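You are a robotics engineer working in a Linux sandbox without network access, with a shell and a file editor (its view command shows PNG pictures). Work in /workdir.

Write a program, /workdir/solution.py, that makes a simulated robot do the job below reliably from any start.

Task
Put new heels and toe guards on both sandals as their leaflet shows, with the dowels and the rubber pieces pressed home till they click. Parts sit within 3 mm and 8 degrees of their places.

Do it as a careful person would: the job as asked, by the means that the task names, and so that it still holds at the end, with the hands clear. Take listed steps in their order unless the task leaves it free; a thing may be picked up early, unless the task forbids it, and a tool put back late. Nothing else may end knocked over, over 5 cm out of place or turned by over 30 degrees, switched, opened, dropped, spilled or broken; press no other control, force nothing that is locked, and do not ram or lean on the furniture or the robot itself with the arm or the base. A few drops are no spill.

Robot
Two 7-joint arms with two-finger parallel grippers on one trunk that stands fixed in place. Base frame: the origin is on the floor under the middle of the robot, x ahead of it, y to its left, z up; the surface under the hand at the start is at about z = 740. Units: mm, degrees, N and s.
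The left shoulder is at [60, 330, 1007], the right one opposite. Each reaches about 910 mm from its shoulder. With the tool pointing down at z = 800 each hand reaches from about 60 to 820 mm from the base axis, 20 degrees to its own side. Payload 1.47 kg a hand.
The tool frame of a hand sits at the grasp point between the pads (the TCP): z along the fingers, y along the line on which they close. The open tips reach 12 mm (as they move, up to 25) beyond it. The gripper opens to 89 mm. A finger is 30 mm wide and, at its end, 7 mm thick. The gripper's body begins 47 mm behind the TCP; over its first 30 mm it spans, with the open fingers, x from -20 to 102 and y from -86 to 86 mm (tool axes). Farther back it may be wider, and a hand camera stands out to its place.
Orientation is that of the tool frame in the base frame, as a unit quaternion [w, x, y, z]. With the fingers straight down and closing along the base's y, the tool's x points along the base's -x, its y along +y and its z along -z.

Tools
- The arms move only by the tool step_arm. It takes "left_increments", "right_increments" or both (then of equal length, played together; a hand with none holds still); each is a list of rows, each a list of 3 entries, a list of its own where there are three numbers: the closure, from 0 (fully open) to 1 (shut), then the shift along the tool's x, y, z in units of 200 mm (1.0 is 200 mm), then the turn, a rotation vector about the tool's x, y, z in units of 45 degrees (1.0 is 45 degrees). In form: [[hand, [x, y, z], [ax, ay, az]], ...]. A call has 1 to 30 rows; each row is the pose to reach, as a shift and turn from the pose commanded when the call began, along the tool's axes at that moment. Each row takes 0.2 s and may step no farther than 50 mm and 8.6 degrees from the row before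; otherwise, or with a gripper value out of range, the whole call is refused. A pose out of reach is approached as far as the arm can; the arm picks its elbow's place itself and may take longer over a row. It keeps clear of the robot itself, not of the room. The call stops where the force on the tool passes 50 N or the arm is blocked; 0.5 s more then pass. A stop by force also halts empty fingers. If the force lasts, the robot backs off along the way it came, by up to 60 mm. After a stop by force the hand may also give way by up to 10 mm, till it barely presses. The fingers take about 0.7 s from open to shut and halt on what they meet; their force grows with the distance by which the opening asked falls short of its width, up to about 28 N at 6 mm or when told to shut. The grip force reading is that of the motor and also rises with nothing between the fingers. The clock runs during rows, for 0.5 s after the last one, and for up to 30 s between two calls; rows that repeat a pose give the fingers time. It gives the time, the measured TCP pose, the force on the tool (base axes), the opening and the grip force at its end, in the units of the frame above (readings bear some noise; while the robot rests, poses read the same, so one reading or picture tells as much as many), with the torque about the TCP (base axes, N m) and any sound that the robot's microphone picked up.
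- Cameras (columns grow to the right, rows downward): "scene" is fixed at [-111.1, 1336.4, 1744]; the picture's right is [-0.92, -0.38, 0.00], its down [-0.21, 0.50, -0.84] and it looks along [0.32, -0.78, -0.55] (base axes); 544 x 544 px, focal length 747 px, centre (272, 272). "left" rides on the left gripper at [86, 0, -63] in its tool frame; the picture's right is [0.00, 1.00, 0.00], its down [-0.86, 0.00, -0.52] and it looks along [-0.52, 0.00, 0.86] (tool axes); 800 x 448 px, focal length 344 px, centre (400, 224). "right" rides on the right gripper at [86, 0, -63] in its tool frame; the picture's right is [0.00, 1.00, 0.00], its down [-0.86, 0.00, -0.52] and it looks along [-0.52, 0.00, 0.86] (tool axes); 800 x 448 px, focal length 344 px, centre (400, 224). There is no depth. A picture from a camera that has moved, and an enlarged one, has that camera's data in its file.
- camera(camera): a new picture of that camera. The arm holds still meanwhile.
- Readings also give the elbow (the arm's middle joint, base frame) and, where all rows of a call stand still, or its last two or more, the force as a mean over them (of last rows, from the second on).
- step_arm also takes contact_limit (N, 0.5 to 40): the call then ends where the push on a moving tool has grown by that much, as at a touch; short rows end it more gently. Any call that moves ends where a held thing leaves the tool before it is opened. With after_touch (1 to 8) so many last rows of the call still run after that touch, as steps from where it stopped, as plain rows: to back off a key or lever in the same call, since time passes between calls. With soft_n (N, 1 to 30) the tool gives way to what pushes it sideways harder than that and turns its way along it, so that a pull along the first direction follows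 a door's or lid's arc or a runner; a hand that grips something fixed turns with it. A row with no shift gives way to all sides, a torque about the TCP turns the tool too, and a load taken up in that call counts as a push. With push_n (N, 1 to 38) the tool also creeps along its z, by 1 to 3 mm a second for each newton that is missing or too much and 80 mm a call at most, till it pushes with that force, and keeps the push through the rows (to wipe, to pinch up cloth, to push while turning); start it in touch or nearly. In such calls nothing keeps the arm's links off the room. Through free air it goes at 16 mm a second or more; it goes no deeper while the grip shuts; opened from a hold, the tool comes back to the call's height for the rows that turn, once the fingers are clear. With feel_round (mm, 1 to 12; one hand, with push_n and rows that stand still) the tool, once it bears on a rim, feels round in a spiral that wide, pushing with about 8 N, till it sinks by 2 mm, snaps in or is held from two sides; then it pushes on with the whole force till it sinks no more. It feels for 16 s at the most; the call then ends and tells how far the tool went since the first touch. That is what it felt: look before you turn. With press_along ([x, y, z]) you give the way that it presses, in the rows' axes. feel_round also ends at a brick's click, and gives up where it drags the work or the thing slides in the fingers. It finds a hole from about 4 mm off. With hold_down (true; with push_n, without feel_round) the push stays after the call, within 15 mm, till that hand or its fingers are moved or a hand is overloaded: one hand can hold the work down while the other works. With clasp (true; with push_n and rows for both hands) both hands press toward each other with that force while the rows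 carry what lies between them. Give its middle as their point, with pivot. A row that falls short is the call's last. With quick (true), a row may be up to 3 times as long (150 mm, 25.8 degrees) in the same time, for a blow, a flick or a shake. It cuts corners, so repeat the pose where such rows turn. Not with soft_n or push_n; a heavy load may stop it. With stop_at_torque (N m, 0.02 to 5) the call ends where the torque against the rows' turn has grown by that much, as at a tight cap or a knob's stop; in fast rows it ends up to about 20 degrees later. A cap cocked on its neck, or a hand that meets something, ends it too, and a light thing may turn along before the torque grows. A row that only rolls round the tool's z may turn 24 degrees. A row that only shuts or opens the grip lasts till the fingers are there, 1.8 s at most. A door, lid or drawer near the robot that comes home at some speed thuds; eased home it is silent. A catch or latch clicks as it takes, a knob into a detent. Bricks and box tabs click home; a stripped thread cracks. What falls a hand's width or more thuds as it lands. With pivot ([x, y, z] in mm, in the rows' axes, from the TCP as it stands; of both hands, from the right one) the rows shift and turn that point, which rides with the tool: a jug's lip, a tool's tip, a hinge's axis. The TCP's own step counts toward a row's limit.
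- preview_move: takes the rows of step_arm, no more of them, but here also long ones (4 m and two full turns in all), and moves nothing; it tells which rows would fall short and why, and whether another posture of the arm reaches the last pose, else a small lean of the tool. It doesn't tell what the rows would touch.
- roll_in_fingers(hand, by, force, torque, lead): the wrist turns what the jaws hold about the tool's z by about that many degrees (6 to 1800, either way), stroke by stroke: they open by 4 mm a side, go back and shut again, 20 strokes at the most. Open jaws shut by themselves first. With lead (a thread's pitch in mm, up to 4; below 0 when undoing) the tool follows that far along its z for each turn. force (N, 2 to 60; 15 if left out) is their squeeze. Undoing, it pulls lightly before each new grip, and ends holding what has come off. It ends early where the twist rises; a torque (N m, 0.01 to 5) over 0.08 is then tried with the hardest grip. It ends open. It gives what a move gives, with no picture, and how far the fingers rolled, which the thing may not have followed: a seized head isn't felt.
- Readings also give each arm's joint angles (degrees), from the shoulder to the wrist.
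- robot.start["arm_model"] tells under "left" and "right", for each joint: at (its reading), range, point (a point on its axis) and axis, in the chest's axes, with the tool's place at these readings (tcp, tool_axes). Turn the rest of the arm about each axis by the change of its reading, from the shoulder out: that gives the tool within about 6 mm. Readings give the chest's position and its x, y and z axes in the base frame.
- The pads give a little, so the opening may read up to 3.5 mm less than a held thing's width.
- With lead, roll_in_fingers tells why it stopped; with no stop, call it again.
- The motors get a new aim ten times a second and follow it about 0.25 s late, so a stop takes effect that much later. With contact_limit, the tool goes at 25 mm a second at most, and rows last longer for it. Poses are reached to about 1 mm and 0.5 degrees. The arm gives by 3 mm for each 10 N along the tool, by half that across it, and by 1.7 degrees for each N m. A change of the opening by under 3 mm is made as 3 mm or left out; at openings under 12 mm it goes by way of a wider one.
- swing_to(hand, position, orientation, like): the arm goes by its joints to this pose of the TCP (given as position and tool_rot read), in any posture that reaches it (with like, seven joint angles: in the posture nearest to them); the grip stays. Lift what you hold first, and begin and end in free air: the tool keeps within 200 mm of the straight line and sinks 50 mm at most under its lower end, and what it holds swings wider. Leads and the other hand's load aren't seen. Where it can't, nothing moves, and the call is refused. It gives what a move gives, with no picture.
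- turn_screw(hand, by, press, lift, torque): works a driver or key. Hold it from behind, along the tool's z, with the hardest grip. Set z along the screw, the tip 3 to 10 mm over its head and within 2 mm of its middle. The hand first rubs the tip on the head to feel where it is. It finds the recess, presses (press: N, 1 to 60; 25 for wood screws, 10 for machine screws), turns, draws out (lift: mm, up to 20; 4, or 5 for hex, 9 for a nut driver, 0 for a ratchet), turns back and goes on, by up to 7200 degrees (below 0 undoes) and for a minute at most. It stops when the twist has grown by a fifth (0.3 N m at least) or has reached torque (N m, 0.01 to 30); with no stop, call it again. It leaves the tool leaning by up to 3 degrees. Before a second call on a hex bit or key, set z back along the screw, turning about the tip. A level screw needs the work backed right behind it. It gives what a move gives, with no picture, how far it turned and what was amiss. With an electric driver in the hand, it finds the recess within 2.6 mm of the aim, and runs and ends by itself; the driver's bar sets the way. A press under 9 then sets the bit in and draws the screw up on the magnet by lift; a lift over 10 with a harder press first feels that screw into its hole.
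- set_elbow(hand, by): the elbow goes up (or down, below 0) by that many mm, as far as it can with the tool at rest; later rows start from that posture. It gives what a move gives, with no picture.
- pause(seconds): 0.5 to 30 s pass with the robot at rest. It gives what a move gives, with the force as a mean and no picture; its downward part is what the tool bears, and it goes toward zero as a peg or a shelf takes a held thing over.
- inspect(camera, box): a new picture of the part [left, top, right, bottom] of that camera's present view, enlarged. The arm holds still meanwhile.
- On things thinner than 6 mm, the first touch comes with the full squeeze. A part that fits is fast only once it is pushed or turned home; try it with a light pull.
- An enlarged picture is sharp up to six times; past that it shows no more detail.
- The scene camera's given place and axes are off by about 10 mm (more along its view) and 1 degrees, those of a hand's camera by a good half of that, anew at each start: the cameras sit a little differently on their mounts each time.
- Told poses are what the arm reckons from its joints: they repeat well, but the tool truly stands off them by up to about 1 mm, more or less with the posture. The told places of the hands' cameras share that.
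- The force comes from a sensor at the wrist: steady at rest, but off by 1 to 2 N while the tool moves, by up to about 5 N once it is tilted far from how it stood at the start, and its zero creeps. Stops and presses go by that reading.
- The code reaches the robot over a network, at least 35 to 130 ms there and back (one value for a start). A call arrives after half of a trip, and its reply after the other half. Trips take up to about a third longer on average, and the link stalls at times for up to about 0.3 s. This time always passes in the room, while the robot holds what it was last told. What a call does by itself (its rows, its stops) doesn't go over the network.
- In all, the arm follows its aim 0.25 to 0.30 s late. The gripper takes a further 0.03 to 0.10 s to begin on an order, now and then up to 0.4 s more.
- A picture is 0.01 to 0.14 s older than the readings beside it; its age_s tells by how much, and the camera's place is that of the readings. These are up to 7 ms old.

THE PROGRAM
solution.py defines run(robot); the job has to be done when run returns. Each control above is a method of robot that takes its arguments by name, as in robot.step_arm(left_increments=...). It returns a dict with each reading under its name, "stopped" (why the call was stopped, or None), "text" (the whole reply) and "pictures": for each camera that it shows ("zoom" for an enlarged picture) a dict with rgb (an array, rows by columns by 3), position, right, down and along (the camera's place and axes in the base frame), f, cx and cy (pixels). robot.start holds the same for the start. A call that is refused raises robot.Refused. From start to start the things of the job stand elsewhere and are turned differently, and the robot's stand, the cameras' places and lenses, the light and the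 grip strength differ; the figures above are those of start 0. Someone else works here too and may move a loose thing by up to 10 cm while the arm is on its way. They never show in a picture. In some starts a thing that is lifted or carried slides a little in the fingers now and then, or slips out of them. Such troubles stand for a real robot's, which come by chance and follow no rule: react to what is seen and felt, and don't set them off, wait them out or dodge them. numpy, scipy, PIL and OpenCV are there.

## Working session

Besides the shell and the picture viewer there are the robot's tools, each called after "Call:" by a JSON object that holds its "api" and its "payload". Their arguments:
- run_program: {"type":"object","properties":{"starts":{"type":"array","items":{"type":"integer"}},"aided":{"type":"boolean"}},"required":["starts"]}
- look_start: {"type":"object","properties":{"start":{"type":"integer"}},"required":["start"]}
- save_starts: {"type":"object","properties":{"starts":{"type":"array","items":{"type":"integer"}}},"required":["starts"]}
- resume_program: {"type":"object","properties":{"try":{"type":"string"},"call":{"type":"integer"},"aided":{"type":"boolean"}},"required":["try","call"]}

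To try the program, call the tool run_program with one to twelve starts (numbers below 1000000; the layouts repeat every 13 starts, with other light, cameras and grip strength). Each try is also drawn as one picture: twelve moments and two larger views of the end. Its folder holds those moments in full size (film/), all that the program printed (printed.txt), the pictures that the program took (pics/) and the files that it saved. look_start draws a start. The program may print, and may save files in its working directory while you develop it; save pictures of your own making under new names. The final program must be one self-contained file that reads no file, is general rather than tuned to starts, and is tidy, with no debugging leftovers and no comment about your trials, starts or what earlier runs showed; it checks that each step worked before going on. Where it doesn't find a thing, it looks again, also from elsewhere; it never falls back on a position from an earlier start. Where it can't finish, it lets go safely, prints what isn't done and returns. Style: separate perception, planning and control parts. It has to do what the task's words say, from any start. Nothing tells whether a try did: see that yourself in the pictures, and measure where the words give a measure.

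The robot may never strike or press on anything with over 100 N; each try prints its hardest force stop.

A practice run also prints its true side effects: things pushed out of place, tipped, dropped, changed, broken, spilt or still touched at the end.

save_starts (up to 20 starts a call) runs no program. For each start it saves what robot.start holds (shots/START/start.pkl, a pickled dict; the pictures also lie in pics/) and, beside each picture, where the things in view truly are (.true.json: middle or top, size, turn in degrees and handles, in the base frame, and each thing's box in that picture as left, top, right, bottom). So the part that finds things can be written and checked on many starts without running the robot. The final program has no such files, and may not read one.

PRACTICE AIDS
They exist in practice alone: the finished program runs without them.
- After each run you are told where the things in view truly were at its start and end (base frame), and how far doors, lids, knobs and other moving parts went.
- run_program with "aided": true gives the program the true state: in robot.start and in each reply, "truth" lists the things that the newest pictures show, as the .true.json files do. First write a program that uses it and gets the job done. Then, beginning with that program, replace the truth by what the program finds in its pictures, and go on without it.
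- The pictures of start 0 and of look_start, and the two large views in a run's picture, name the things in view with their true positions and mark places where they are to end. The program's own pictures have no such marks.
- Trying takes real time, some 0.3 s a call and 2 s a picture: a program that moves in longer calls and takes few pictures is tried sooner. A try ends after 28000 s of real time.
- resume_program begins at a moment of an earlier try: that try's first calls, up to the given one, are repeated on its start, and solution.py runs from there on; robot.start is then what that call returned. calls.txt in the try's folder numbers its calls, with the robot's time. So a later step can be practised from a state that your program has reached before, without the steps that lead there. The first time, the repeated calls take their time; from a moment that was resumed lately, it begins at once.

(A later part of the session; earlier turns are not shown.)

```bash
cd /workdir; cat src/b_perception.py
```

```text
# =============================================================================
# Perception
# =============================================================================

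Fit = namedtuple("Fit", "pose support")


class View:
    """A picture of a hand's camera, tied to the pose of the tool."""

    def __init__(self, picture, tcp, opening, mount):
        self.rgb = np.float32(picture["rgb"])
        self.focal = float(picture["f"])
        self.centre = np.array([picture["cx"], picture["cy"]], float) - 0.5
        axes = np.array([picture["right"], picture["down"], picture["along"]], float).T
        self.tool = shift(*tcp)
        self.tool[:3, :3] = Rotation.from_matrix(axes @ MOUNT[:3, :3].T).as_matrix()
        self.opening = opening
        self.camera = self.tool @ mount
        self.screens = []
        self._field = None

    @property
    def eye(self):
        return self.camera[:3, 3]

    def project(self, points):
        rays = (np.asarray(points, float) - self.eye) @ self.camera[:3, :3]
        return self.centre + self.focal * rays[..., :2] / np.maximum(rays[..., 2:], 1.0)

    def pixel_size(self, point):
        return float(np.dot(point - self.eye, self.camera[:3, 2])) / self.focal

    def shows(self, points, margin=3.0):
        """Which points lie in the picture and are hidden neither by the fingers nor by the screens."""
        pixels = self.project(points)
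        shown = np.all((pixels > margin) & (pixels < np.array(self.rgb.shape[1::-1]) - 1 - margin), axis=-1)
        to_tool = inverse(self.tool)
        eye = carry(to_tool, self.eye)
        rays = carry(to_tool, points) - eye
        rays[np.abs(rays) < 1e-6] = 1e-6
        for bounds in finger_boxes(self.opening + 1.0):
            cuts = (np.reshape(bounds, (3, 2)) - eye[:, None]) / rays[..., None]
            enter, leave = cuts.min(-1).max(-1), cuts.max(-1).min(-1)
            shown &= ~((enter < leave) & (enter < 0.99))
        for solid in self.screens:
            shown[shown] = ~solid.hides(self.eye, points[shown])
        return shown

    def behind(self, screens):
        """The same view, with the knowledge that these solids may stand in the way."""
        view = copy(self)
        view.screens = list(screens)
        return view

    def colours(self, points):
        return sample(self.rgb, self.project(points))

    @property
    def field(self):
        if self._field is None:
            self._field = cv2.GaussianBlur(edge_field(self.rgb), (0, 0), 1.5)
        return self._field


def sample(image, pixels):
    """The image at pixel places of any array shape."""
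    pixels = np.float32(pixels)
    flat = pixels.reshape(-1, 2)
    rows = np.resize(flat, (len(flat) // 1024 + 1, 1024, 2))
    values = cv2.remap(image, rows, None, cv2.INTER_LINEAR, borderMode=cv2.BORDER_REPLICATE)
    return values.reshape(-1, *image.shape[2:])[:len(flat)].reshape(*pixels.shape[:-1], *image.shape[2:])


def edge_field(rgb):
    """Sharp edges as unit vectors of twice their angle, whatever their contrast; soft shadows drop out."""
    levels = cv2.GaussianBlur(np.log(rgb + 16.0), (0, 0), 0.9)
    slopes = [cv2.Sobel(levels, cv2.CV_32F, dx, 1 - dx, scale=0.125) for dx in (1, 0)]
    gx, gy = [slope - 0.8 * cv2.GaussianBlur(slope, (0, 0), 3.0) for slope in slopes]
    power = (gx * gx + gy * gy).sum(2)
    peak = cv2.dilate(power, np.ones((5, 5), np.uint8))
    field = np.dstack([(gx * gx - gy * gy).sum(2), (2 * gx * gy).sum(2)])
    return field / (peak + 0.012 ** 2)[..., None]


def scan_plane(view, shape, z, area, yaws, cell=1.0):
    """How well the shape's upper face, level at height z, matches at each place of the area and each yaw.

    The area is (x0, x1, y0, y1). Returns the scores [yaw, y, x] with the x and y of the grid.
    """
    points = np.vstack([p for p, _, normal in shape.lines if normal[2] > 0])[:, :2]
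    directions = np.vstack([d for _, d, normal in shape.lines if normal[2] > 0])
    border = int(np.linalg.norm(points, axis=1).max() / cell) + 3
    xs = np.arange(area[0] - border * cell, area[1] + border * cell, cell)
    ys = np.arange(area[2] - border * cell, area[3] + border * cell, cell)
    plane = np.dstack([*np.meshgrid(xs, ys), np.full((len(ys), len(xs)), z)])
    pixels = view.project(plane)
    step = np.median(np.linalg.norm(np.diff(pixels, axis=0), axis=-1))
    smooth = cv2.GaussianBlur(view.rgb, (0, 0), 0.4 * step) if step > 1.3 else view.rgb
    field = edge_field(sample(smooth, pixels)) * view.shows(plane)[..., None]
    field = cv2.GaussianBlur(field, (0, 0), 1.0)
    size = [fft.next_fast_len(n) for n in field.shape[:2]]
    spectrum = fft.fft2(np.complex64(field[..., 0] + 1j * field[..., 1]), size)
    scores = []
    for yaw in yaws:
        spin = np.exp(1j * np.radians(yaw))
        spots = (points[:, 0] + 1j * points[:, 1]) * spin / cell
        kernel = np.zeros(size, np.complex64)
        np.add.at(kernel, (np.rint(spots.imag).astype(int), np.rint(spots.real).astype(int)),
                  -((directions[:, 0] + 1j * directions[:, 1]) * spin) ** 2 / len(points))
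        match = fft.ifft2(spectrum * np.conj(fft.fft2(kernel))).real
        scores.append(match[border:len(ys) - border, border:len(xs) - border])
    return np.array(scores), xs[border:-border], ys[border:-border]


def best_matches(scores, xs, ys, yaws, count, apart):
    """The highest peaks of a scan as (x, y, yaw, score)."""
    best = scores.max(0)
    window = 2 * int(apart / (xs[1] - xs[0])) + 1
    rows, columns = np.nonzero((best == ndimage.maximum_filter(best, window)) & (best > 0.05))
    order = np.argsort(-best[rows, columns])[:count]
    return [(xs[j], ys[i], yaws[scores[:, i, j].argmax()], best[i, j]) for i, j in zip(rows[order], columns[order])]


def match_poses(view, shape, poses):
    """How well the shape's edges match at each of many poses, all of which show it from much the same side."""
    poses = np.array(poses)
    points, directions = shape.edges(carry(inverse(poses[len(poses) // 2]), view.eye))
    turns = poses[:, :3, :3].transpose(0, 2, 1)
    world = points @ turns + poses[:, None, :3, 3]
    pixels = view.project(world)
    dx, dy = np.moveaxis(view.project(world + 0.1 * directions @ turns) - pixels, -1, 0)
    field = sample(view.field, pixels)
    agreement = (field[..., 0] * (dy * dy - dx * dx) - field[..., 1] * 2 * dx * dy) / (dx * dx + dy * dy + 1e-12)
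    return (agreement * view.shows(world)).mean(1)


def edge_offsets(view, pixels, normals, reach, spread):
    """For each pixel, how far along its normal the likeliest edge lies, and how sure that is."""
    steps = np.arange(-np.ceil(reach) - 2, np.ceil(reach) + 2.1, 0.5)
    tangents = normals[:, ::-1] * (1, -1)
    line = pixels[:, None] + steps[:, None] * normals[:, None]
    profile = sum(sample(view.rgb, line + side * tangents[:, None]) for side in (-1.5, -0.5, 0.5, 1.5)) / 4
    slope = 2 * ndimage.gaussian_filter1d(profile, 1.6, axis=1, order=1)
    contrast = np.linalg.norm(slope, axis=2)
    strength = contrast / (ndimage.uniform_filter1d(profile.mean(2), 7, axis=1) + 25.0)
    middle = contrast[:, 1:-1]
    peaks = (middle >= contrast[:, :-2]) & (middle > contrast[:, 2:])
    bend = np.minimum(contrast[:, :-2] - 2 * middle + contrast[:, 2:], -1e-6)
    places = steps[1:-1] + 0.25 * np.clip((contrast[:, :-2] - contrast[:, 2:]) / bend, -1, 1)
    strength = strength[:, 1:-1]
    sureness = peaks * strength ** 2 / (strength ** 2 + 0.02 ** 2) * np.exp(-0.5 * (places / spread) ** 2)
    rows, choice = np.arange(len(pixels)), (sureness * strength ** 0.3).argmax(1)
    return places[rows, choice], sureness[rows, choice]


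def visible_edges(view, shape, pose):
    """The shape's edge points that show in the view (own axes), their pixels and their normals there."""
    points, directions = shape.edges(carry(inverse(pose), view.eye))
    world = carry(pose, points)
    shown = view.shows(world)
    pixels = view.project(world[shown])
    tangents = view.project(carry(pose, points[shown] + 0.1 * directions[shown])) - pixels
    normals = tangents[:, ::-1] * (1, -1) / (np.linalg.norm(tangents, axis=1, keepdims=True) + 1e-9)
    return points[shown], pixels, normals, shown.mean()


def fit_shape(view, shape, pose, freedom, reach=3.0):
    """Moves the shape onto the edges of the picture.

    freedom tells how far it is likely to be off along and about each of its own axes. The support is the
    share of its edges that the picture bears out.
    """
    freedom = np.asarray(freedom, float)
    free = np.nonzero(freedom)[0]
    change = np.zeros(6)
    size = view.pixel_size(carry(pose, shape.middle))
    if size <= 0:
        return Fit(pose, 0.0)
    finest = max(0.25 / size, 0.8)
    for spread in list(np.geomspace(max(reach / size, finest), finest, 6)) + [finest] * 2:
        points, pixels, normals, share = visible_edges(view, shape, pose @ offset(change))
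        if share < 0.3:
            return Fit(pose, 0.0)
        places, sureness = edge_offsets(view, pixels, normals, 2 * spread, spread)
        if len(free):
            nudged = [view.project(carry(pose @ offset(change + 0.01 * np.eye(6)[k]), points)) for k in free]
            slopes = np.stack([((other - pixels) * normals).sum(1) / 0.01 for other in nudged], 1)
            weights = sureness / (1.5 * spread) ** 2
            normal = slopes.T @ (weights[:, None] * slopes) + np.diag(freedom[free] ** -2.0)
            change[free] += np.linalg.solve(normal, slopes.T @ (weights * places) - change[free] / freedom[free] ** 2)
    return Fit(pose @ offset(change), float(sureness.mean()) * min(1.0, share / 0.6))


def find_stand(view, table_z):
    """The stand's pose from the two heel seats, which lie side by side; None if they do not show."""
    z = table_z + SEAT_HEIGHT
    yaws = np.arange(-40, 41, 4.0)
    scores, xs, ys = scan_plane(view, SEAT, z, (150, 750, -400, 400), yaws, cell=1.25)
    for k, yaw in enumerate(yaws):
        loose = ndimage.maximum_filter(scores[k], 5)
        across = np.array([np.cos(np.radians(yaw)), -np.sin(np.radians(yaw))]) * SANDAL_Y[0] / 1.25
        scores[k] = np.minimum(*[ndimage.shift(loose, side * across, order=1) for side in (1, -1)])
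    for x, y, yaw, _ in best_matches(scores, xs, ys, yaws, 3, 20.0):
        fit = fit_shape(view, HOLES, shift(x, y, z) @ turn(z=yaw), (4, 4, 6, 0, 0, 3), reach=3.0)
        if fit.support > 0.5:
            return fit.pose
    return None


def find_holes(view, stand, leeway):
    """The pixels of those heel holes that show clearly, by their numbers."""
    yaws = [yaw_of(stand)]
    sight = place_of(stand) - view.eye
    matches = []
    for scale in np.arange(0.86, 1.15, 0.02):
        x, y, z = view.eye + scale * sight
        scan = scan_plane(view, HOLES, z, (x - leeway, x + leeway, y - leeway, y + leeway), yaws)
        matches += [(score, x, y, z) for x, y, _, score in best_matches(*scan, yaws, 1, leeway)]
    if not matches:
        return {}
    row = fit_shape(view, HOLES, placed_at(stand, max(matches)[1:]), (3, 3, 6, 2, 0, 2), reach=2.5).pose
    found = {}
    for number, place in enumerate(HOLE_PLACES):
        hole = fit_shape(view, HOLE, row @ shift(*place), (1, 1, 0, 0, 0, 0), reach=0.8)
        if hole.support > 0.65 and view.shows(carry(hole.pose, HOLE.corners)).all():
            found[number] = view.project(place_of(hole.pose))
    return found if len(found) >= 3 else {}


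def calibrate(sightings, stand):
    """The camera's true mount and the stand's pose that best explain the holes seen from many sides.

    Returns them with the remaining misfit in mm.
    """
    def unpack(values):
        return MOUNT @ offset(values[:6]), stand @ shift(*values[6:9]) @ turn(z=values[9])

    def misfits(values):
        mount, pose = unpack(values)
        errors = []
        for view, holes in sightings:
            view.camera = view.tool @ mount
            for number, pixel in holes.items():
                point = carry(pose, HOLE_PLACES[number])
                errors.extend((view.project(point) - pixel) * view.pixel_size(point))
        return np.r_[errors, 0.25 * values / (8, 8, 12, 0.8, 0.8, 0.8, 15, 15, 15, 5)]

    result = least_squares(misfits, np.zeros(10), loss="soft_l1", f_scale=0.3)
    return (*unpack(result.x), float(np.sqrt(np.mean(misfits(result.x)[:-10] ** 2))))



def find_leaflet(views, stand):
    """The middle of the foot of the leaflet, which leans behind the stand."""
    poses = [stand @ shift(x, y, -SEAT_HEIGHT) @ turn(z=yaw)
             for x in range(210, 312, 4) for y in range(-120, 121, 4) for yaw in (-4, -2, 0, 2, 4)]
    return poses[int(np.argmax(sum(match_poses(view, LEAFLET, poses) for view in views)))]


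def is_blue(colours):
    return colours[..., 2] > 1.15 * colours[..., 0] + 10


def find_tape(view, stand):
    """The y, on the stand's axes, of the blue tape beyond which someone else works; None if there is none."""
    ys = np.arange(150.0, 400.0, 2.0)
    points = carry(stand, np.dstack([*np.meshgrid(np.arange(-150.0, 200.0, 10.0), ys), np.full((len(ys), 35), -SEAT_HEIGHT)]))
    blue = (is_blue(view.colours(points)) & view.shows(points)).mean(1) > 0.5
    return float(np.median(ys[blue])) if blue.any() else None


def tint_of(view, kind, pose):
    """The colour of a part against what lies round it."""
    corners = kind.shape.corners
    rim, directions = along_line(corners[corners[:, 2] == kind.height], 3.0)
    spokes, outward = rim - rim.mean(0), np.cross(directions, (0, 0, 1))
    outward *= np.sign((outward * spokes).sum(1, keepdims=True))
    inside = carry(pose, rim.mean(0) + 0.8 * spokes)
    around = at_height(carry(pose, rim + 18.0 * outward)[:, :2], carry(pose, corners)[:, 2].min())
    inside, around = view.colours(inside[view.shows(inside)]), view.colours(around[view.shows(around)])
    around = around[~is_blue(around)]
    if min(len(inside), len(around)) < 5:
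        return np.full(3, np.inf)
    red, green, blue = np.log((np.median(inside, 0) + 8) / (np.median(around, 0) + 8))
    return np.array([red - green, green - blue, (red + green + blue) / 3])


def has_colour(view, kind, pose):
    tint = tint_of(view, kind, pose)
    odds = {other.name: np.linalg.norm((tint - other.tint) / (0.1, 0.12, 0.45)) for other in FLAT_KINDS + (kind,)}
    return odds[kind.name] < 3.5 and odds[kind.name] == min(odds.values())


def best_fit(view, shape, poses, freedom, reach):
    return max((fit_shape(view, shape, pose, freedom, reach) for pose in poses), key=lambda fit: fit.support)


def refit_loose(view, kind, pose):
    """The fit of a part that lies on the table near the pose; shadows along its rim may mislead a single try."""
    starts = [shift(x, y) @ pose for x, y in ((0, 0), (2, 0), (-2, 0), (0, 2), (0, -2))]
    return best_fit(view, kind.shape, starts, (3, 3, 0, 0, 0, 5), reach=2.0)


def find_loose(view, kind, table_z, area, screens):
    """Fits of the parts of this kind that lie right side up in the area, the best first."""
    yaws = np.arange(0.0, 180.0, 2.5) if kind is RACK else np.arange(0.0, 360.0, 7.5)
    scan = scan_plane(view, kind.shape, table_z + kind.height, area, yaws, cell=1.25)
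    view = view.behind(screens)
    fits = []
    for x, y, yaw, _ in best_matches(*scan, yaws, 8, 12.0):
        fit = fit_shape(view, kind.shape, shift(x, y, table_z) @ turn(z=yaw), (3, 3, 0, 0, 0, 5), reach=2.5)
        if fit.support > 0.45 and has_colour(view, kind, fit.pose):
            fits.append(refit_loose(view, kind, fit.pose))
    fits = sorted((fit for fit in fits if fit.support > 0.7), key=lambda fit: -fit.support)
    return [fit for k, fit in enumerate(fits) if all(gap(fit.pose, other.pose) > 25 for other in fits[:k])]


def fit_standing_dowel(view, pose, hidden, leeway):
    """The fit of a dowel whose foot is hidden in a hole at the pose and whose top may lean by so many mm."""
    shape, lean = dowel_shape(hidden), np.degrees(leeway / DOWEL_LENGTH)
    poses = [pose @ turn(x, y) for x, y in product(np.linspace(-lean, lean, 9), repeat=2)]
    start = poses[int(match_poses(view, shape, poses).argmax())]
    return fit_shape(view, shape, start, (0.5, 0.5, 0.5, 2, 2, 0), reach=1.0)


def find_dowels(view, rack):
    """The dowels that stand in the rack."""
    slots = [rack @ shift(x, 0, RACK_FLOOR) for x in RACK_SLOTS]
    return [fit_standing_dowel(view, slot, RACK.height - RACK_FLOOR, 3.0) for slot in slots]


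def fit_held(view, kind, held):
    """The pose, in the tool's axes, of the part in the fingers; it may have slid or turned between the pads."""
    pads = shift(z=finger_reach(view.opening) - 5.0)
    slides = list(product(np.arange(-12.0, 12.1, 2.0), np.arange(-6.0, 12.1, 2.0)))
    peaks = []
    for angle in np.arange(-27.0, 27.1, 3.0):
        turned = pads @ turn(y=angle) @ inverse(pads) @ held
        poses = [view.tool @ shift(x, 0, z) @ turned for x, z in slides]
        scores = match_poses(view, kind.shape, poses)
        peaks.append((scores.max(), poses[int(scores.argmax())]))
    spin = 0 if kind is DOWEL else 3
    unmoved = fit_shape(view, kind.shape, view.tool @ held, (2, 2, 0.5, 1, 1, spin), reach=2.5)
    starts = [pose for _, pose in sorted(peaks, key=lambda peak: -peak[0])[:4]]
    moved = best_fit(view, kind.shape, starts, (2, 2, 2, 3, 3, spin), reach=1.5)
    note("INHAND", _six(inverse(view.tool @ held) @ unmoved.pose), unmoved.support, _six(inverse(view.tool @ held) @ moved.pose), moved.support)
    fit = moved if moved.support > unmoved.support + (0.22 if kind is TIP else 0.08) else unmoved
    return Fit(inverse(view.tool) @ fit.pose, fit.support)


def fit_hole(view, site):
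    """The pose of a dowel in the heel hole that lies near the site."""
    mouth = shift(z=-DOWEL.site[1])
    fit = fit_shape(view, HOLE, site @ mouth, (2, 2, 0, 0, 0, 0), reach=2.0)
    return Fit(fit.pose @ inverse(mouth), fit.support)


def fit_pins(view, site):
    poses = [site @ shift(x, y) for x, y in product(np.arange(-5.0, 5.1), repeat=2)]
    start = poses[int(match_poses(view, PINS, poses).argmax())]
    return fit_shape(view, PINS, start, (2, 2, 0, 0, 0, 1.5), reach=1.0)


def fit_on_site(view, kind, site):
    """The fit of a part that should sit at the site, but may stand proud of it."""
    if kind is DOWEL:
        return fit_standing_dowel(view, site, kind.entry, 5.0)
    poses = [site @ shift(x, y, z) @ turn(z=yaw) for z in np.arange(0.0, kind.entry + 0.1, 2.0)
             for x, y, yaw in product((-1.5, 0, 1.5), (-1.5, 0, 1.5), (-4, 0, 4))]
    starts = [site, poses[int(match_poses(view, kind.shape, poses).argmax())]]
    return best_fit(view, kind.shape, starts, (2, 2, 1.5, 2, 2, 4), reach=2.0)


def top_of(dowel):
    return carry(dowel, (0, 0, DOWEL_LENGTH))
```

```bash
cd /workdir; cat src/c_planning.py src/d_control.py
```

```text
# =============================================================================
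# Planning
# =============================================================================

TRAVEL_HEIGHT = 200.0
LOOK_HEIGHT = 70.0
ROUGH = 6.0  # a plan that costs more is only good for laying a part elsewhere

Grasp = namedtuple("Grasp", "held width cost")
Plan = namedtuple("Plan", "arm held width opening target cost")


def tool_pose(position, yaw, pitch=0.0):
    """Fingers down; at yaw 0 the camera is on the robot's side. Pitch leans the hand toward its camera."""
    return shift(*position) @ turn(z=yaw) @ DOWN @ turn(y=-pitch)


def looking_down(position, yaw):
    """The tool's pose with its camera at the position, looking straight down."""
    return tool_pose(position, yaw, -CAMERA_TILT) @ shift(*-place_of(MOUNT))


def lean_and_yaw(tool):
    lean = swing([0, 0, -1], tool[:3, 2])
    return lean, yaw_of(inverse(turn(*lean)) @ tool @ DOWN)


def poses_agree(a, b, distance, angle):
    difference = inverse(a) @ b
    return np.linalg.norm(place_of(difference)) < distance and np.linalg.norm(rotation_vector(difference)) < angle


def raised_to(pose, z):
    return placed_at(pose, (*pose[:2, 3], max(z, pose[2, 3])))


class Reach:
    """Which poses of the tool an arm can take, from the lengths of its links."""

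    def __init__(self, model, chest):
        points, tool_z = np.array(model["point"], float), np.array(model["tool_axes"], float)[2]
        hand = model["tcp"] - points[4]
        self.shoulder = points[0] + chest
        self.length = np.linalg.norm(points[3] - points[1]) + np.linalg.norm(points[4] - points[3])
        self.hand_length = np.dot(hand, tool_z)
        self.wrist_offset = np.linalg.norm(np.cross(hand, tool_z))

    def bearing(self, tool):
        x, y = tool[:2, 3] - self.shoulder[:2]
        return np.degrees(np.arctan2(y, x))

    def roll(self, tool):
        """How far the wrist is rolled, from 0 to 360; it cannot pass through 0."""
        return (lean_and_yaw(tool)[1] - self.bearing(tool)) % 360.0

    def slack(self, tool):
        """By how many mm the arm could still stretch."""
        x, y, z = carry(inverse(tool), self.shoulder)
        return self.length - np.hypot(np.hypot(x, y) - self.wrist_offset, z + self.hand_length)

    def strain(self, *tools):
        """A cost for poses near the arm's limits; infinite beyond them."""
        slack = min(self.slack(tool) for tool in tools)
        roll = min(180.0 - abs(self.roll(tool) - 180.0) for tool in tools)
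        return np.inf if slack < 6.0 or roll < 18.0 else 0.08 * max(30.0 - slack, 0.0) + 0.05 * max(35.0 - roll, 0.0)


class Bench:
    """What is known of the things on the table."""

    def __init__(self, stand):
        self.stand = stand
        self.leaflet = None
        self.tape = None
        self.loose = []
        self.fitted = []

    @property
    def table_z(self):
        return self.stand[2, 3] - SEAT_HEIGHT

    @property
    def travel_z(self):
        return self.table_z + TRAVEL_HEIGHT

    def site(self, kind, y):
        return self.stand @ shift(kind.site[0], y, kind.site[1])

    def without(self, *parts):
        bench = copy(self)
        bench.loose = [part for part in self.loose if part not in parts]
        return bench

    def solids(self, but=None):
        bodies = STAND_SOLIDS + ([] if self.leaflet is None else [carry(inverse(self.stand) @ self.leaflet, LEAFLET_SOLID)])
        return ([Solid(carry(self.stand, body)) for body in bodies]
                + [part.solid for part in self.loose + self.fitted if part is not but])

    def clearance(self, tool, opening, solids):
        """How near the hand comes to anything; it comes straight down, so nothing is nearer on its way."""
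        points = carry(tool, hand_points(round(opening)))
        return -1.0 if points[:, 2].min() < self.table_z else min(solid.distance(points) for solid in solids)

    def trespass(self, tool, opening):
        """A cost for reaching low over the tape, where someone else's things stand."""
        if self.tape is None:
            return 0.0
        _, y, z = carry(inverse(self.stand) @ tool, hand_points(round(opening))).T
        depth = np.minimum(y - self.tape - 20.0, 15.0 - z).max()
        return np.inf if depth > 40.0 else 0.12 * max(depth, 0.0)


def finger_pose(point, yaw, pitch, width):
    """The tool's pose with the fingers' lower edge over the point and their lowest corner at its height."""
    aside = min(abs(pitch), 20.0) / 2
    rise = (FINGER_HALF_WIDTH - aside) * np.sin(np.radians(abs(pitch)))
    return shift(z=rise) @ tool_pose(point, yaw, pitch) @ shift(-aside * np.sign(pitch), 0, -finger_reach(width))


def pinches(kind):
    """Where two fingers hold a flat part without turning it: (the middle between them, yaw, width, cost)."""
    outline = kind.shape.corners[:, :2]
    size = np.ptp(outline, axis=0)
    for yaw in (90, 270):
        yield (kind.shape.middle[0], 0.0), yaw, size[0], 0.0
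    for yaw in () if kind is GUARD else (0, 180):
        yield (3.0, 0.0), yaw, size[1], 1.5
    for yaw in range(0, 360, 5):
        closing = turn(z=yaw)[:2, 1]
        first, second = outline[(outline @ closing).argmin()], outline[(outline @ closing).argmax()]
        skew = angle_between(np.r_[second - first, 0], np.r_[closing, 0])
        if skew < 13.0 and (kind is GUARD or 20 < yaw % 90 < 70) and abs(closing[1]) > 0.3:
            yield (first + second) / 2, yaw, np.dot(second - first, closing), ROUGH + 0.15 * skew


def grasps_of(part):
    """The ways to take the part, the best first; each has the part's pose in the tool's axes."""
    kind, grasps = part.kind, []
    if kind is DOWEL:
        for yaw, aside in product(range(0, 360, 15), (-4.0, 4.0)):
            tool = finger_pose((0, 0, kind.grip), yaw, 0.0, 10.0) @ shift(-aside)
            grasps.append(Grasp(inverse(tool), 10.0, 0.5 * (aside > 0)))
    else:
        stances = [(pitch, 0.0) for pitch in range(-35, 36, 5)] + [(0, -7.0), (0, 7.0)]
        for (middle, yaw, width, cost), (pitch, aside) in product(pinches(kind), stances):
            tool = finger_pose((*middle, kind.grip), yaw, pitch, width) @ shift(aside)
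            grasps.append(Grasp(inverse(tool), width, cost + 0.1 * abs(pitch) + 0.15 * abs(aside)))
    return sorted(grasps, key=lambda grasp: grasp.cost)


def crowding(clearance):
    return np.inf if clearance < 2.5 else 0.3 * max(9.0 - clearance, 0.0)


def pick_options(bench, arms, part, grasp, solids):
    """A plan, still without a target, for each arm that can take the part with this grasp."""
    tool = part.pose @ inverse(grasp.held)
    strains = [arm.reach.strain(tool, raised_to(tool, bench.travel_z))
               + 0.02 * max(arm.sign * (bench.stand[1, 3] - part.middle[1]) - 90.0, 0.0) for arm in arms]
    if min(strains) == np.inf:
        return []
    openings = [min(grasp.width + play, FULL_OPENING) for play in (16, 9)]
    cost, opening = min((crowding(bench.clearance(tool, opening, solids)) + bench.trespass(tool, opening)
                         + 0.2 * (openings[0] - opening), opening) for opening in openings)
    return [Plan(arm, grasp.held, grasp.width, opening, None, grasp.cost + cost + strain)
            for arm, strain in zip(arms, strains) if cost + strain < np.inf]


def placing_cost(bench, plan, target, solids):
    tool = target @ inverse(plan.held)
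    strain = plan.arm.reach.strain(tool, raised_to(tool, bench.travel_z))
    if strain == np.inf or bench.clearance(shift(z=6.0) @ tool, plan.width + 8, solids) < 2.5:
        return np.inf
    return strain


def plan_transfer(bench, arms, part, target, limit=np.inf):
    """The best plan to bring the part to the target in one grasp; None if there is none that costs under the limit."""
    solids = bench.solids(but=part)
    best = None
    for grasp in grasps_of(part):
        for plan in pick_options(bench, arms, part, grasp, solids) if grasp.cost < limit else ():
            targets = [target]
            if part.kind is DOWEL:
                facing = lean_and_yaw(target @ inverse(plan.held))[1] - yaw_of(target)
                targets = [target @ turn(z=yaw - facing) for yaw in (90, 270)]
            for spun in targets if plan.cost < limit else ():
                cost = plan.cost + placing_cost(bench, plan, spun, solids)
                if cost < limit:
                    best, limit = plan._replace(target=spun, cost=cost), cost - 0.01
    return best


def plan_relocation(bench, arms, part, target):
    """A plan to lay the part on a free spot beside the stand from which it can be taken well; or None."""
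    solids = bench.solids(but=part)
    options = sorted((plan for grasp in grasps_of(part) for plan in pick_options(bench, arms, part, grasp, solids)),
                     key=lambda plan: plan.cost)
    spots = [bench.stand @ shift(x, side * y, -SEAT_HEIGHT) @ turn(z=yaw)
             for x in range(-120, 181, 30) for y in (170, 200) for side in (1, -1) for yaw in (0, 180, 90, 270)]
    for spot in sorted(spots, key=lambda pose: gap(pose, part.pose)) if options else ():
        laid = Part(part.kind, spot)
        if min(solid.distance(carry(spot, skin(part.kind.shape.corners, 8.0))) for solid in solids) < 15.0:
            continue
        plan = next((plan for plan in options[:12] if placing_cost(bench, plan, spot, solids) < np.inf), None)
        if plan is not None and plan_transfer(bench.without(part), arms, laid, target, ROUGH - 1.0):
            return plan._replace(target=spot)
    return None


def look_pose(bench, plan, part):
    """A pose over the grasp that is well clear of everything and from which the part shows."""
    solids = bench.solids(but=part)
    tool = part.pose @ inverse(plan.held)
    rim = carry(part.pose, part.kind.shape.corners)
    rim = rim[rim[:, 2] > part.middle[2]]
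    for back, height in product((0, 40, 80), range(70, 180, 15)):
        pose = shift(z=height) @ tool @ shift(-back)
        eye = place_of(pose @ plan.arm.mount)
        if (np.mean(np.any([solid.hides(eye, rim) for solid in solids], axis=0)) < 0.2
                and plan.arm.reach.strain(pose) < np.inf
                and min(bench.clearance(placed_at(tool, place), plan.opening, solids)
                        for place in (place_of(pose), (*tool[:2, 3], pose[2, 3]))) > 12.0):
            return pose
    return raised_to(tool, bench.travel_z)


def plan_press(bench, arms, point, but=None):
    """The arm and pose with which shut finger tips best press down on the point; None if there are none."""
    solids = bench.solids(but)
    options = []
    for arm, yaw, pitch in product(arms, (0, 90, 180, 270), (0, 10, -10, 20, -20, 30, -30)):
        tool = tool_pose(point, yaw, pitch) @ shift(-FINGER_HALF_WIDTH * np.sign(pitch), 0, -finger_reach(0.0))
        turning = abs(arm.reach.roll(tool) - arm.reach.roll(arm.aim))
        cost = arm.reach.strain(tool, raised_to(tool, bench.travel_z)) + 0.1 * abs(pitch) + 0.002 * turning
        options.append((cost + 0.5 * arms.index(arm), arm, tool))
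    for cost, arm, tool in sorted(options, key=lambda option: option[0]):
        if cost < np.inf and bench.clearance(shift(z=6.0) @ tool, 0.0, solids) > 2.5:
            return arm, tool
    return None

# =============================================================================
# Control
# =============================================================================

class Arm:
    """One arm with its gripper and camera. It keeps track of the pose last commanded, its aim."""

    SIDEWAYS_GIVE = 0.3  # mm for each N

    def __init__(self, robot, side, readings):
        self.robot, self.side, self.readings = robot, side, readings
        self.sign = 1 if side == "left" else -1
        self.reach = Reach(robot.start["arm_model"][side], robot.start["chest position"])
        self.aim = self.pose
        self.closure = 1.0 - min(self.opening / FULL_OPENING, 1.0)
        self.held_width = None
        self.load = None  # the part in the fingers, with its pose in the tool's axes
        self.sounds = []
        self.mount = MOUNT
        self.stand = None
        self.idle_force = self.force

    @property
    def pose(self):
        w, x, y, z = self.readings[self.side + "_tool_rot"]
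        pose = shift(*self.readings[self.side + "_position"])
        pose[:3, :3] = Rotation.from_quat([x, y, z, w]).as_matrix()
        return pose

    @property
    def force(self):
        return np.array(self.readings[self.side + "_wrist_force"], float)

    @property
    def push(self):
        return (self.force - self.idle_force)[2]

    @property
    def opening(self):
        return float(self.readings[self.side + "_grip_width"])

    def _path(self, start, goal, step):
        """Poses on the straight way to the goal; the wrist rolls the way round that keeps it within its range."""
        (lean0, yaw0), (lean1, yaw1) = lean_and_yaw(start), lean_and_yaw(goal)
        present = 180.0 + self.sign * self.readings[self.side + "_joint angles"][6]
        rolled = present + wrap(self.reach.roll(self.aim) - present) if start is self.aim else self.reach.roll(start)
        sweep = wrap(self.reach.bearing(goal) - self.reach.bearing(start))
        roll = wrap(yaw1 - yaw0)
        if abs(roll) > 20.0 or not -20.0 < rolled + roll - sweep < 380.0:
            roll = self.reach.roll(goal) - rolled + sweep
        way = place_of(goal) - place_of(start)
        count = int(max(np.linalg.norm(way) / step, np.hypot(roll, np.linalg.norm(lean1 - lean0)) / 7.5)) + 1
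        return [shift(*(place_of(start) + t * way)) @ turn(*(lean0 + t * (lean1 - lean0)))
                @ turn(z=yaw0 + t * roll) @ DOWN for t in np.arange(1, count + 1) / count]

    def _play(self, poses, **options):
        """One call of step_arm. Tells whether it ran to its end."""
        start, back = self.aim, inverse(self.aim)
        rows = [[self.closure, (place_of(back @ pose) / 200).tolist(), (rotation_vector(back @ pose) / 45).tolist()]
                for pose in poses]
        reply = self.robot.step_arm(**{self.side + "_increments": rows}, **options)
        self.readings.update(reply)
        self.sounds += [line for line in reply["text"].splitlines() if line.startswith("heard")]
        self.aim = poses[-1]
        if reply["stopped"]:
            way = place_of(poses[-1]) - place_of(start)
            done = np.dot(place_of(self.pose) - place_of(start), way) / max(np.dot(way, way), 1e-6)
            on_line = placed_at(start, place_of(start) + done * way)
            self.aim = on_line if poses_agree(on_line, self.pose, 1.5, 1.0) else self.pose
        if self.held_width is not None and self.opening < 0.5 * self.held_width:
            self.held_width = self.load = None
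            raise Slipped("it left the fingers")
        return not reply["stopped"]

    def move(self, *goals, step=40.0, rest=0, touch=None):
        """Goes straight from goal to goal and rests for so many rows. Tells whether it got to the last.

        With touch it goes only till the push has grown by so many N.
        """
        path = [pose for start, goal in zip((self.aim,) + goals, goals) for pose in self._path(start, goal, step)]
        calls = [path[k:k + 22] for k in range(0, len(path), 22)]
        calls[-1] += [path[-1]] * rest
        options = {} if touch is None else {"contact_limit": touch}
        return all(self._play(poses, **options) for poses in calls)

    def go(self, *goals, step=40.0, rest=4):
        """Goes through free air and makes sure that it has got there."""
        for _ in range(3):
            if not self.move(*goals, step=step, rest=rest) or np.linalg.norm(self.force - self.idle_force) > 6.0:
                raise Trouble("the %s hand met something on its way" % self.side)
            if poses_agree(self.pose, goals[-1], 2.0, 1.5):
                break
            self.aim, goals = self.pose, goals[-1:]
        if not poses_agree(self.pose, goals[-1], 4.0, 3.0):
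            raise Trouble("the %s hand does not get to %s" % (self.side, np.round(place_of(goals[-1]))))
        self.idle_force = self.force

    def travel(self, goal, z, rest=4):
        """Goes up to the height z, across and down to the goal; it lingers at the corners so as not to cut them."""
        over, onto = raised_to(self.aim, z), raised_to(goal, z)
        self.go(over, over, onto, onto, goal, rest=rest)

    def ask_opening(self, opening):
        """The fingers go to this opening with the next move."""
        self.held_width = self.load = None
        self.closure = float(np.clip(1.0 - opening / FULL_OPENING, 0.0, 1.0))

    def set_opening(self, opening):
        self.ask_opening(opening)
        self._play([self.aim])

    def grip(self, width, opening):
        """Shuts the fingers on a thing of about this width, or else opens them again."""
        self.set_opening(0.0)
        found = self.opening
        if not width - 5.0 < found < width + 3.0:
            self.set_opening(opening)
            raise Trouble("the fingers shut to %.1f mm, not to %.1f" % (found, width))
        self.held_width = found

    def let_go(self):
        self.set_opening(self.opening + 10.0)

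    def _lower(self, line, step):
        """One step down the vertical through the pose. Tells whether the arm could follow.

        The arm strays as it gives under a load; the step undoes that, but yields to a push from the side.
        """
        unforced = shift(*-self.SIDEWAYS_GIVE * (self.force - self.idle_force)[:2]) @ self.pose
        stray = 0.8 * (line[:2, 3] - unforced[:2, 3])
        twist = 0.6 * rotation_vector(line @ inverse(self.pose))
        aim = placed_at(turn(*twist) @ self.aim, place_of(self.aim) + (*stray, -step))
        return self.move(aim) and self.pose[2, 3] - aim[2, 3] < 5.0 + 1.2 * self.push

    def press(self, line, limit, depth, step=2.0):
        """Pushes down the vertical through the pose, till a click, the limit of force or that depth under it."""
        while not self.clicked and self.push < limit and self.height_over(line) > -depth:
            if not self._lower(line, step):
                return
        if self.clicked and self.push < limit:
            self._lower(line, 2.0)

    def height_over(self, pose):
        return self.pose[2, 3] - pose[2, 3]

    def ease(self, line):
        """Takes the load off, on the vertical through the pose."""
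        self.move(placed_at(line, (*line[:2, 3], self.pose[2, 3] + 0.3)), step=4.0, rest=1)

    def rise(self, by):
        """Goes straight up from wherever it is, whatever it has touched."""
        self.move(shift(z=by) @ self.pose, step=12.0)
        self.idle_force = self.force

    @property
    def clicked(self):
        return any("snap" in sound or "click" in sound for sound in self.sounds)

    def look(self):
        picture = self.robot.camera(camera=self.side)["pictures"][self.side]
        return View(picture, place_of(self.pose), self.opening, self.mount)
```

```bash
cd /workdir; cat src/e_job.py; cat devtail.py
```

```text
# =============================================================================
# The job
# =============================================================================

STEPS = [(DOWEL, y) for y in HOLE_PLACES[:, 1]] + [(kind, y) for kind in FLAT_KINDS for y in SANDAL_Y]
NUDGES = ((0, 0), (0, 0), (1.3, 0), (-1.3, 0), (0, 1.3), (0, -1.3))


class Job:
    def __init__(self, robot):
        readings = dict(robot.start)
        self.robot = robot
        self.arms = self.left, self.right = [Arm(robot, side, readings) for side in ("left", "right")]
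        self.bench = None
        self.working = None

    # ----- getting one's bearings

    def park(self, arm):
        yaw = lean_and_yaw(arm.aim)[1]
        rest = tool_pose((280, 420 * arm.sign, 1080), yaw)
        if arm.reach.strain(rest) > 0:
            rest = tool_pose(place_of(rest), arm.reach.bearing(rest) + np.clip(arm.reach.roll(arm.aim), 45, 315))
        arm.travel(rest, TABLE_Z + TRAVEL_HEIGHT, rest=0)

    def use(self, arm):
        """Gives this arm the room over the stand."""
        if arm is not self.working:
            self.park(self.right if arm is self.left else self.left)
            self.working = arm
        if arm.stand is not None:
            self.bench.stand = arm.stand

    def locate_stand(self):
        for arm in self.arms:
            stand = find_stand(View(self.robot.start["pictures"][arm.side], place_of(arm.pose), arm.opening, MOUNT), TABLE_Z)
            if stand is not None:
                return stand
        for x, y in product((400, 500, 300), (0, -120, 120)):
            arm = self.left if y > 0 else self.right
            self.use(arm)
            arm.travel(looking_down((x, y, TABLE_Z + 380), 0), TABLE_Z + 280)
            stand = find_stand(arm.look(), TABLE_Z)
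            if stand is not None:
                return stand
        raise Trouble("the sandals' stand is not to be seen")

    def calibrate(self, arm):
        """Looks at the heel holes from all sides to learn where the camera sits and the stand stands."""
        self.use(arm)
        sightings = []
        for yaw, pitch, aside in ((0, 15, 0), (0, -15, 40), (90, -10, -50), (180, 10, -30), (180, -25, 40), (270, -10, 50)):
            arm.go(tool_pose(place_of(self.bench.stand), yaw * arm.sign, pitch) @ shift(0, aside * arm.sign, -120))
            view = arm.look()
            sightings.append((view, find_holes(view, self.bench.stand, 35.0)))
        arm.mount, arm.stand, misfit = calibrate(sightings, self.bench.stand)
        note("CAL", arm.side, [len(h) for _, h in sightings], _six(inverse(MOUNT) @ arm.mount), _six(arm.stand), misfit)
        self.bench.stand = arm.stand

    def look_down(self, arm, x, y, yaw, height=300.0):
        """A view from straight over a place given on the stand's axes."""
        self.use(arm)
        arm.ask_opening(FULL_OPENING)
        arm.travel(looking_down(carry(self.bench.stand, (x, y, height - SEAT_HEIGHT)), yaw), self.bench.travel_z)
        return arm.look()

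    def take_stock(self, view, kinds, area):
        """Brings the list of loose things up to date with what the view shows of an area on the stand's axes."""
        bench = self.bench
        x, y = bench.stand[:2, 3]
        for kind in kinds:
            fits = find_loose(view, kind, bench.table_z, np.add(area, (x, x, y, y)), bench.without(*bench.loose).solids())
            room = (1 if kind is RACK else 2) - sum(part.kind is kind for part in bench.fitted)
            found = [Part(kind, fit.pose) for fit in fits]
            kept = [part for part in bench.loose if part.kind is kind
                    and all(gap(part.pose, other.pose) > 25 for other in found)
                    and view.shows(carry(part.pose, kind.shape.corners)).mean() < 0.8]
            bench.loose = [part for part in bench.loose if part.kind is not kind] + (found + kept)[:room]
            note("STOCK", kind.name, [(np.round(_six(f.pose)[[0, 1, 5]], 1).tolist(), round(f.support, 2)) for f in fits], len(kept))

    def survey_side(self, arm):
        view = self.look_down(arm, 50, 180 * arm.sign, 270 * arm.sign)
        self.take_stock(view, FLAT_KINDS, (-200, 300, *sorted((100 * arm.sign, 300 * arm.sign))))
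        return view

    def survey_rack(self):
        bench = self.bench
        view = self.look_down(self.left, -110, 0, 0, 280.0)
        self.take_stock(view, [RACK], (-220, -20, -160, 160))
        bench.loose = [part for part in bench.loose if part.kind is not DOWEL]
        for rack in [part for part in bench.loose if part.kind is RACK]:
            fits = find_dowels(view, rack.pose)
            note("DOWELS", [round(f.support, 2) for f in fits])
            bench.loose += [Part(DOWEL, rack.pose @ shift(x, 0, RACK_FLOOR)) for x, fit in zip(RACK_SLOTS, fits) if fit.support > 0.4]

    def get_bearings(self):
        self.bench = Bench(self.locate_stand())
        views = []
        for arm in (self.right, self.left):
            self.calibrate(arm)
            views.append(self.survey_side(arm))
        self.bench.leaflet = find_leaflet(views, self.bench.stand)
        self.bench.tape = find_tape(views[1], self.bench.stand)
        note("LEAFLET", _six(self.bench.leaflet), "tape", self.bench.tape)
        self.survey_rack()

    # ----- taking a part

    def choose(self, kind, site):
        """The part to take next and the plan for it."""
        parts = [part for part in self.bench.loose if part.kind is kind]
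        arms = [self.left] if kind is DOWEL else self.arms
        options = [(plan_transfer(self.bench, arms, part, site, ROUGH), part) for part in parts]
        options = [(plan, part) for plan, part in options if plan is not None]
        if options:
            return min(options, key=lambda option: option[0].cost), False
        for part in parts:
            plan = plan_relocation(self.bench, self.arms, part, site)
            if plan is not None:
                return (plan, part), True
        raise Trouble("no %s is to be had" % kind.name)

    def sight(self, view, part):
        """Where the part lies now; None if it is gone from there."""
        bench = self.bench
        view = view.behind(bench.solids(but=part))
        if part.kind is DOWEL:
            fit = fit_standing_dowel(view, part.pose, RACK.height - RACK_FLOOR, 3.0)
            note("SIGHT", part.kind.name, _six(fit.pose), fit.support)
            middle = carry(fit.pose, (0, 0, 45))
            return placed_at(part.pose, (*middle[:2], bench.table_z + RACK_FLOOR)) if fit.support > 0.4 else None
        fit = refit_loose(view, part.kind, placed_at(part.pose, (*part.pose[:2, 3], bench.table_z)))
        note("SIGHT", part.kind.name, _six(fit.pose), fit.support, tint_of(view, part.kind, fit.pose))
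        return fit.pose if fit.support > 0.6 else None

    def take(self, plan, part):
        bench, arm = self.bench, plan.arm
        self.use(arm)
        arm.ask_opening(plan.opening)
        arm.travel(look_pose(bench, plan, part), bench.travel_z)
        pose = self.sight(arm.look(), part)
        if pose is None:
            bench.loose.remove(part)
            raise Trouble("the %s is no longer where it was" % part.kind.name)
        part.pose = pose
        tool = pose @ inverse(plan.held)
        arm.go(raised_to(tool, arm.aim[2, 3]), rest=0)
        if not arm.move(tool, step=5.0, touch=4.0) and arm.height_over(tool) > 2.0:
            raise Trouble("something is in the fingers' way to the %s" % part.kind.name)
        bench.loose.remove(part)
        arm.grip(plan.width, plan.opening)
        arm.load = Part(part.kind, inverse(arm.pose) @ pose)
        arm.go(shift(z=25.0) @ arm.aim, step=10.0, rest=0)

    def lay_down(self, arm, target):
        kind = arm.load.kind
        tool = target @ inverse(arm.load.pose)
        arm.travel(shift(z=70.0) @ tool, self.bench.travel_z, rest=0)
        arm.move(tool, step=5.0, touch=3.0)
        arm.let_go()
        self.bench.loose.append(Part(kind, target))
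        arm.rise(50.0)

    # ----- putting it in its place

    def aim_at(self, view, kind, y):
        """Where a part of this kind has to enter, from the hole, dowels or pins that the view shows."""
        site = self.bench.site(kind, y)
        if kind is DOWEL:
            return fit_hole(view, site)
        if kind is GUARD:
            return fit_pins(view, site)
        hidden = DOWEL_LENGTH - kind.entry
        fits = [fit_standing_dowel(view, self.bench.site(DOWEL, y + side * HOLE_Y), hidden, 4.0) for side in (1, -1)]
        tops = [top_of(fit.pose) for fit in fits]
        note("TOPS", [carry(inverse(site), top).round(2).tolist() for top in tops], [round(f.support, 2) for f in fits])
        across = tops[0] - tops[1]
        pose = shift(*np.mean(tops, 0)[:2], site[2, 3]) @ turn(z=np.degrees(np.arctan2(-across[0], across[1])))
        return Fit(pose, min(fit.support for fit in fits))

    def enter(self, arm, spin, y):
        """Sets the part in the fingers into its hole or onto its dowels or pins. Returns where it is headed."""
        kind = arm.load.kind
        site = self.bench.site(kind, y)
        over = self.bench.travel_z
        for nudge in NUDGES:
            tool = site @ spin @ inverse(arm.load.pose)
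            back = turn(z=lean_and_yaw(tool)[1])[:3, 0] * (15.0 if kind is DOWEL else 45.0)
            stance = shift(*back) @ shift(z=DOWEL_LENGTH + 20.0 if kind is DOWEL else kind.entry + 25.0) @ tool
            arm.travel(stance, min(over, stance[2, 3] + 60.0))
            over = stance[2, 3]
            view = arm.look()
            grip = fit_held(view, kind, arm.load.pose)
            target = self.aim_at(view.behind([Part(kind, view.tool @ grip.pose).solid]), kind, y)
            note("HELD", _six(inverse(arm.load.pose) @ grip.pose), grip.support, "TARGET", _six(inverse(site) @ target.pose), target.support)
            arm.load.pose = grip.pose
            headed = (target.pose if target.support > 0.5 else site) @ shift(*nudge)
            tool = headed @ spin @ inverse(grip.pose)
            arm.go(raised_to(tool, arm.aim[2, 3]), shift(z=kind.entry + 12.0) @ tool, step=15.0, rest=2)
            arm.sounds.clear()
            note("GOAL", _six(tool), "entry z", tool[2, 3] + kind.entry)
            inside = shift(z=kind.entry - min(kind.entry, 8.0)) @ tool
            arm.move(inside, step=3.0, touch=3.0)
            arm.press(tool, 7.0, 3.5 - kind.entry, step=1.5)
            if arm.height_over(tool) < kind.entry - 2.8:
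                return headed if kind.clicks else site
            note("BLOCKED", arm.height_over(tool), arm.force - arm.idle_force)
            arm.ease(tool)
            arm.rise(15.0)
        raise Trouble("the %s does not go on" % kind.name)

    def set_on(self, arm, spin, y):
        """Puts the part in the fingers in its place and lets go. Tells whether it clicked."""
        kind = arm.load.kind
        tool = self.enter(arm, spin, y) @ spin @ inverse(arm.load.pose)
        if not kind.clicks:
            arm.move(shift(z=-2.0) @ tool, step=3.0, touch=4.0)
        arm.press(tool, 26.0 if kind.clicks else 8.0, 2.5)
        note("END", arm.clicked, arm.height_over(tool), arm.push)
        arm.ease(tool)
        arm.let_go()
        arm.rise(55.0)
        return arm.clicked

    def inspect(self, kind, y):
        """The pose of the part that sits at its site or stands proud of it; None if there is none."""
        arm, site = self.working, self.bench.site(kind, y)
        fit = fit_on_site(arm.look(), kind, site)
        note("INSPECT", kind.name, _six(inverse(site) @ fit.pose), fit.support, carry(inverse(site) @ fit.pose, (0, 0, kind.height)))
        return fit.pose if fit.support > 0.45 else None

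    def press_home(self, part):
        """Presses on the part with shut finger tips. Tells whether it clicked."""
        top = carry(part.pose, (0, 0, part.kind.height))
        arm, tool = plan_press(self.bench, sorted(self.arms, key=lambda arm: arm is not self.working), top, part)
        self.use(arm)
        arm.ask_opening(0.0)
        arm.travel(shift(z=30.0) @ tool, top[2] + 60.0)
        arm.sounds.clear()
        note("PRESS", _six(tool))
        arm.move(shift(z=-2.0) @ tool, step=3.0, touch=3.0)
        arm.press(tool, 38.0, 3.0, step=3.0)
        note("END", arm.clicked, arm.height_over(tool), arm.push)
        arm.ease(tool)
        arm.rise(40.0)
        return arm.clicked

    def fit(self, kind, y):
        for _ in range(4):
            try:
                site = self.bench.site(kind, y)
                (plan, part), aside = self.choose(kind, site)
                note("PLAN", kind.name, y, plan.arm.side, _six(part.pose), lean_and_yaw(plan.target @ inverse(plan.held)), plan.cost, aside)
                self.take(plan, part)
                if aside:
                    self.lay_down(plan.arm, plan.target)
                    continue
                clicked = self.set_on(plan.arm, placed_at(inverse(site) @ plan.target, (0, 0, 0)), y)
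                pose = self.inspect(kind, y)
                if pose is None:
                    raise Trouble("the %s is not in its place" % kind.name)
                part = Part(kind, self.bench.site(kind, y))
                self.bench.fitted.append(part)
                if kind.clicks and not clicked:
                    self.press_home(part)
                return
            except Trouble as trouble:
                note("TROUBLE", trouble)
                print(kind.name, y, trouble)
                arm = self.working
                if arm.load is not None:
                    raise
                arm.rise(40.0)
                if isinstance(trouble, Slipped):
                    arm.ask_opening(FULL_OPENING)
                    arm.travel(looking_down((*self.bench.stand[:2, 3], TABLE_Z + 400), 0), self.bench.travel_z)
                    arm.look()
                self.survey_rack() if kind is DOWEL else self.survey_side(self.left if kind in (LIFT, BLOCK) else self.right)
        print("gave up")


def run(robot):
    job = Job(robot)
    job.get_bearings()
    for kind, y in STEPS:
        checkpoint(job)
        job.fit(kind, y)
    job.park(job.working)
# ---- development only: records what happens
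import pickle as _pickle, time as _time, traceback as _tb, sys as _sys
_LOG = {"calls": [], "views": [], "fits": []}
_TXT = open("trace.txt", "w")
def note(*a):
    print(*[np.round(x, 2).tolist() if isinstance(x, (np.ndarray, float, np.floating)) else x for x in a], file=_TXT); _TXT.flush()
def _six(p): return np.r_[place_of(p), rotation_vector(p)]
class _Rec:
    def __init__(s, robot):
        s._r = robot; s.start = robot.start; s.Refused = robot.Refused; s.n = 0; s.k = 0; s.truth = robot.start.get("truth")
        for k, p in robot.start.get("pictures", {}).items(): p["n"] = 0; p["name"] = k; p["k"] = 0
        _LOG["rec"] = s
    def __getattr__(s, name):
        def call(**k):
            r = getattr(s._r, name)(**k); s.n += 1
            for kk, p in r.get("pictures", {}).items(): s.k += 1; p["n"] = s.n; p["name"] = kk; p["k"] = s.k
            if r.get("truth") is not None: s.truth = r["truth"]
            _LOG["calls"].append((s.n, name, k, {a: b for a, b in r.items() if a != "pictures"}))
            if name == "step_arm":
                h = "left" if "left_increments" in k else "right"
                ex = [l[:110] for l in r["text"].split("\n") if not l.startswith(("left", "right", "chest", "clock", "truth"))]
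                note("   #%d" % s.n, h[0], len(k[h + "_increments"]), r["clock"], r[h + "_position"], "F", r[h + "_wrist_force"], "w", r[h + "_grip_width"], "j7", r[h + "_joint angles"][6], ex or "")
            else: note("   #%d" % s.n, name, k)
            return r
        return call
_view_init = View.__init__
def _vi(self, picture, tcp, opening, mount, *a):
    _view_init(self, picture, tcp, opening, mount, *a)
    self.n = len(_LOG["views"])
    _LOG["views"].append(dict(picture={k: v for k, v in picture.items() if k != "rgb"}, tcp=tcp, opening=opening, mount=mount,
                              truth=_LOG["rec"].truth, caller=[f.name for f in _tb.extract_stack()[-6:-1]]))
View.__init__ = _vi
_fit_shape = fit_shape
def fit_shape(view, shape, pose, freedom, *a, **k):
    f = _fit_shape(view, shape, pose, freedom, *a, **k)
    pts = shape.edges(carry(inverse(f.pose), view.eye))[0]
    w = carry(f.pose, pts)
    _LOG["fits"].append(dict(view=view.n, start=pose, pose=f.pose, support=f.support, freedom=freedom, px=np.float32(view.project(w[view.shows(w)])),
                             caller=_sys._getframe(1).f_code.co_name))
    return f
_run = run
def run(robot):
    t = _time.time()
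    try:
        (globals().get("experiment") or _run)(_Rec(robot))
    except Exception:
        _tb.print_exc(file=_sys.stdout)
    finally:
        _LOG["pictures"] = _LOG["rec"].k; n = _LOG.pop("rec").n
        _pickle.dump(_LOG, open("log.pkl", "wb"))
        print("calls", n, "real", round(_time.time() - t))
def _freeze(o):
    if isinstance(o, Kind): return ("__kind", o.name)
    if isinstance(o, _Rec): return ("__robot",)
    if isinstance(o, (Arm, Bench, Part, Reach, Job)): return ("__obj", id(o), type(o).__name__, {k: _freeze(v) for k, v in o.__dict__.items() if k != "readings"})
    if isinstance(o, list): return [_freeze(x) for x in o]
    if isinstance(o, dict): return {k: _freeze(v) for k, v in o.items()}
    return o
def _thaw(o, robot, readings, seen):
    if isinstance(o, tuple) and o and isinstance(o[0], str):
        if o[0] == "__kind": return {k.name: k for k in (DOWEL, RACK) + FLAT_KINDS}[o[1]]
        if o[0] == "__robot": return robot
        if o[0] == "__obj":
            if o[1] not in seen:
                x = seen[o[1]] = object.__new__(globals()[o[2]])
                x.__dict__.update({k: _thaw(v, robot, readings, seen) for k, v in o[3].items()})
                if o[2] == "Arm": x.readings = readings
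            return seen[o[1]]
    if isinstance(o, list): return [_thaw(x, robot, readings, seen) for x in o]
    if isinstance(o, dict): return {k: _thaw(v, robot, readings, seen) for k, v in o.items()}
    return o
def checkpoint(job):
    n = _LOG["rec"].n
    _LOG.setdefault("checkpoints", {})[n] = _freeze(job); note("CHECKPOINT", n)
def restore(robot, folder, n):
    robot.n = n
    return _thaw(_pickle.load(open("/workdir/runs/%s/log.pkl" % folder, "rb"))["checkpoints"][n], robot, dict(robot.start), {})
```

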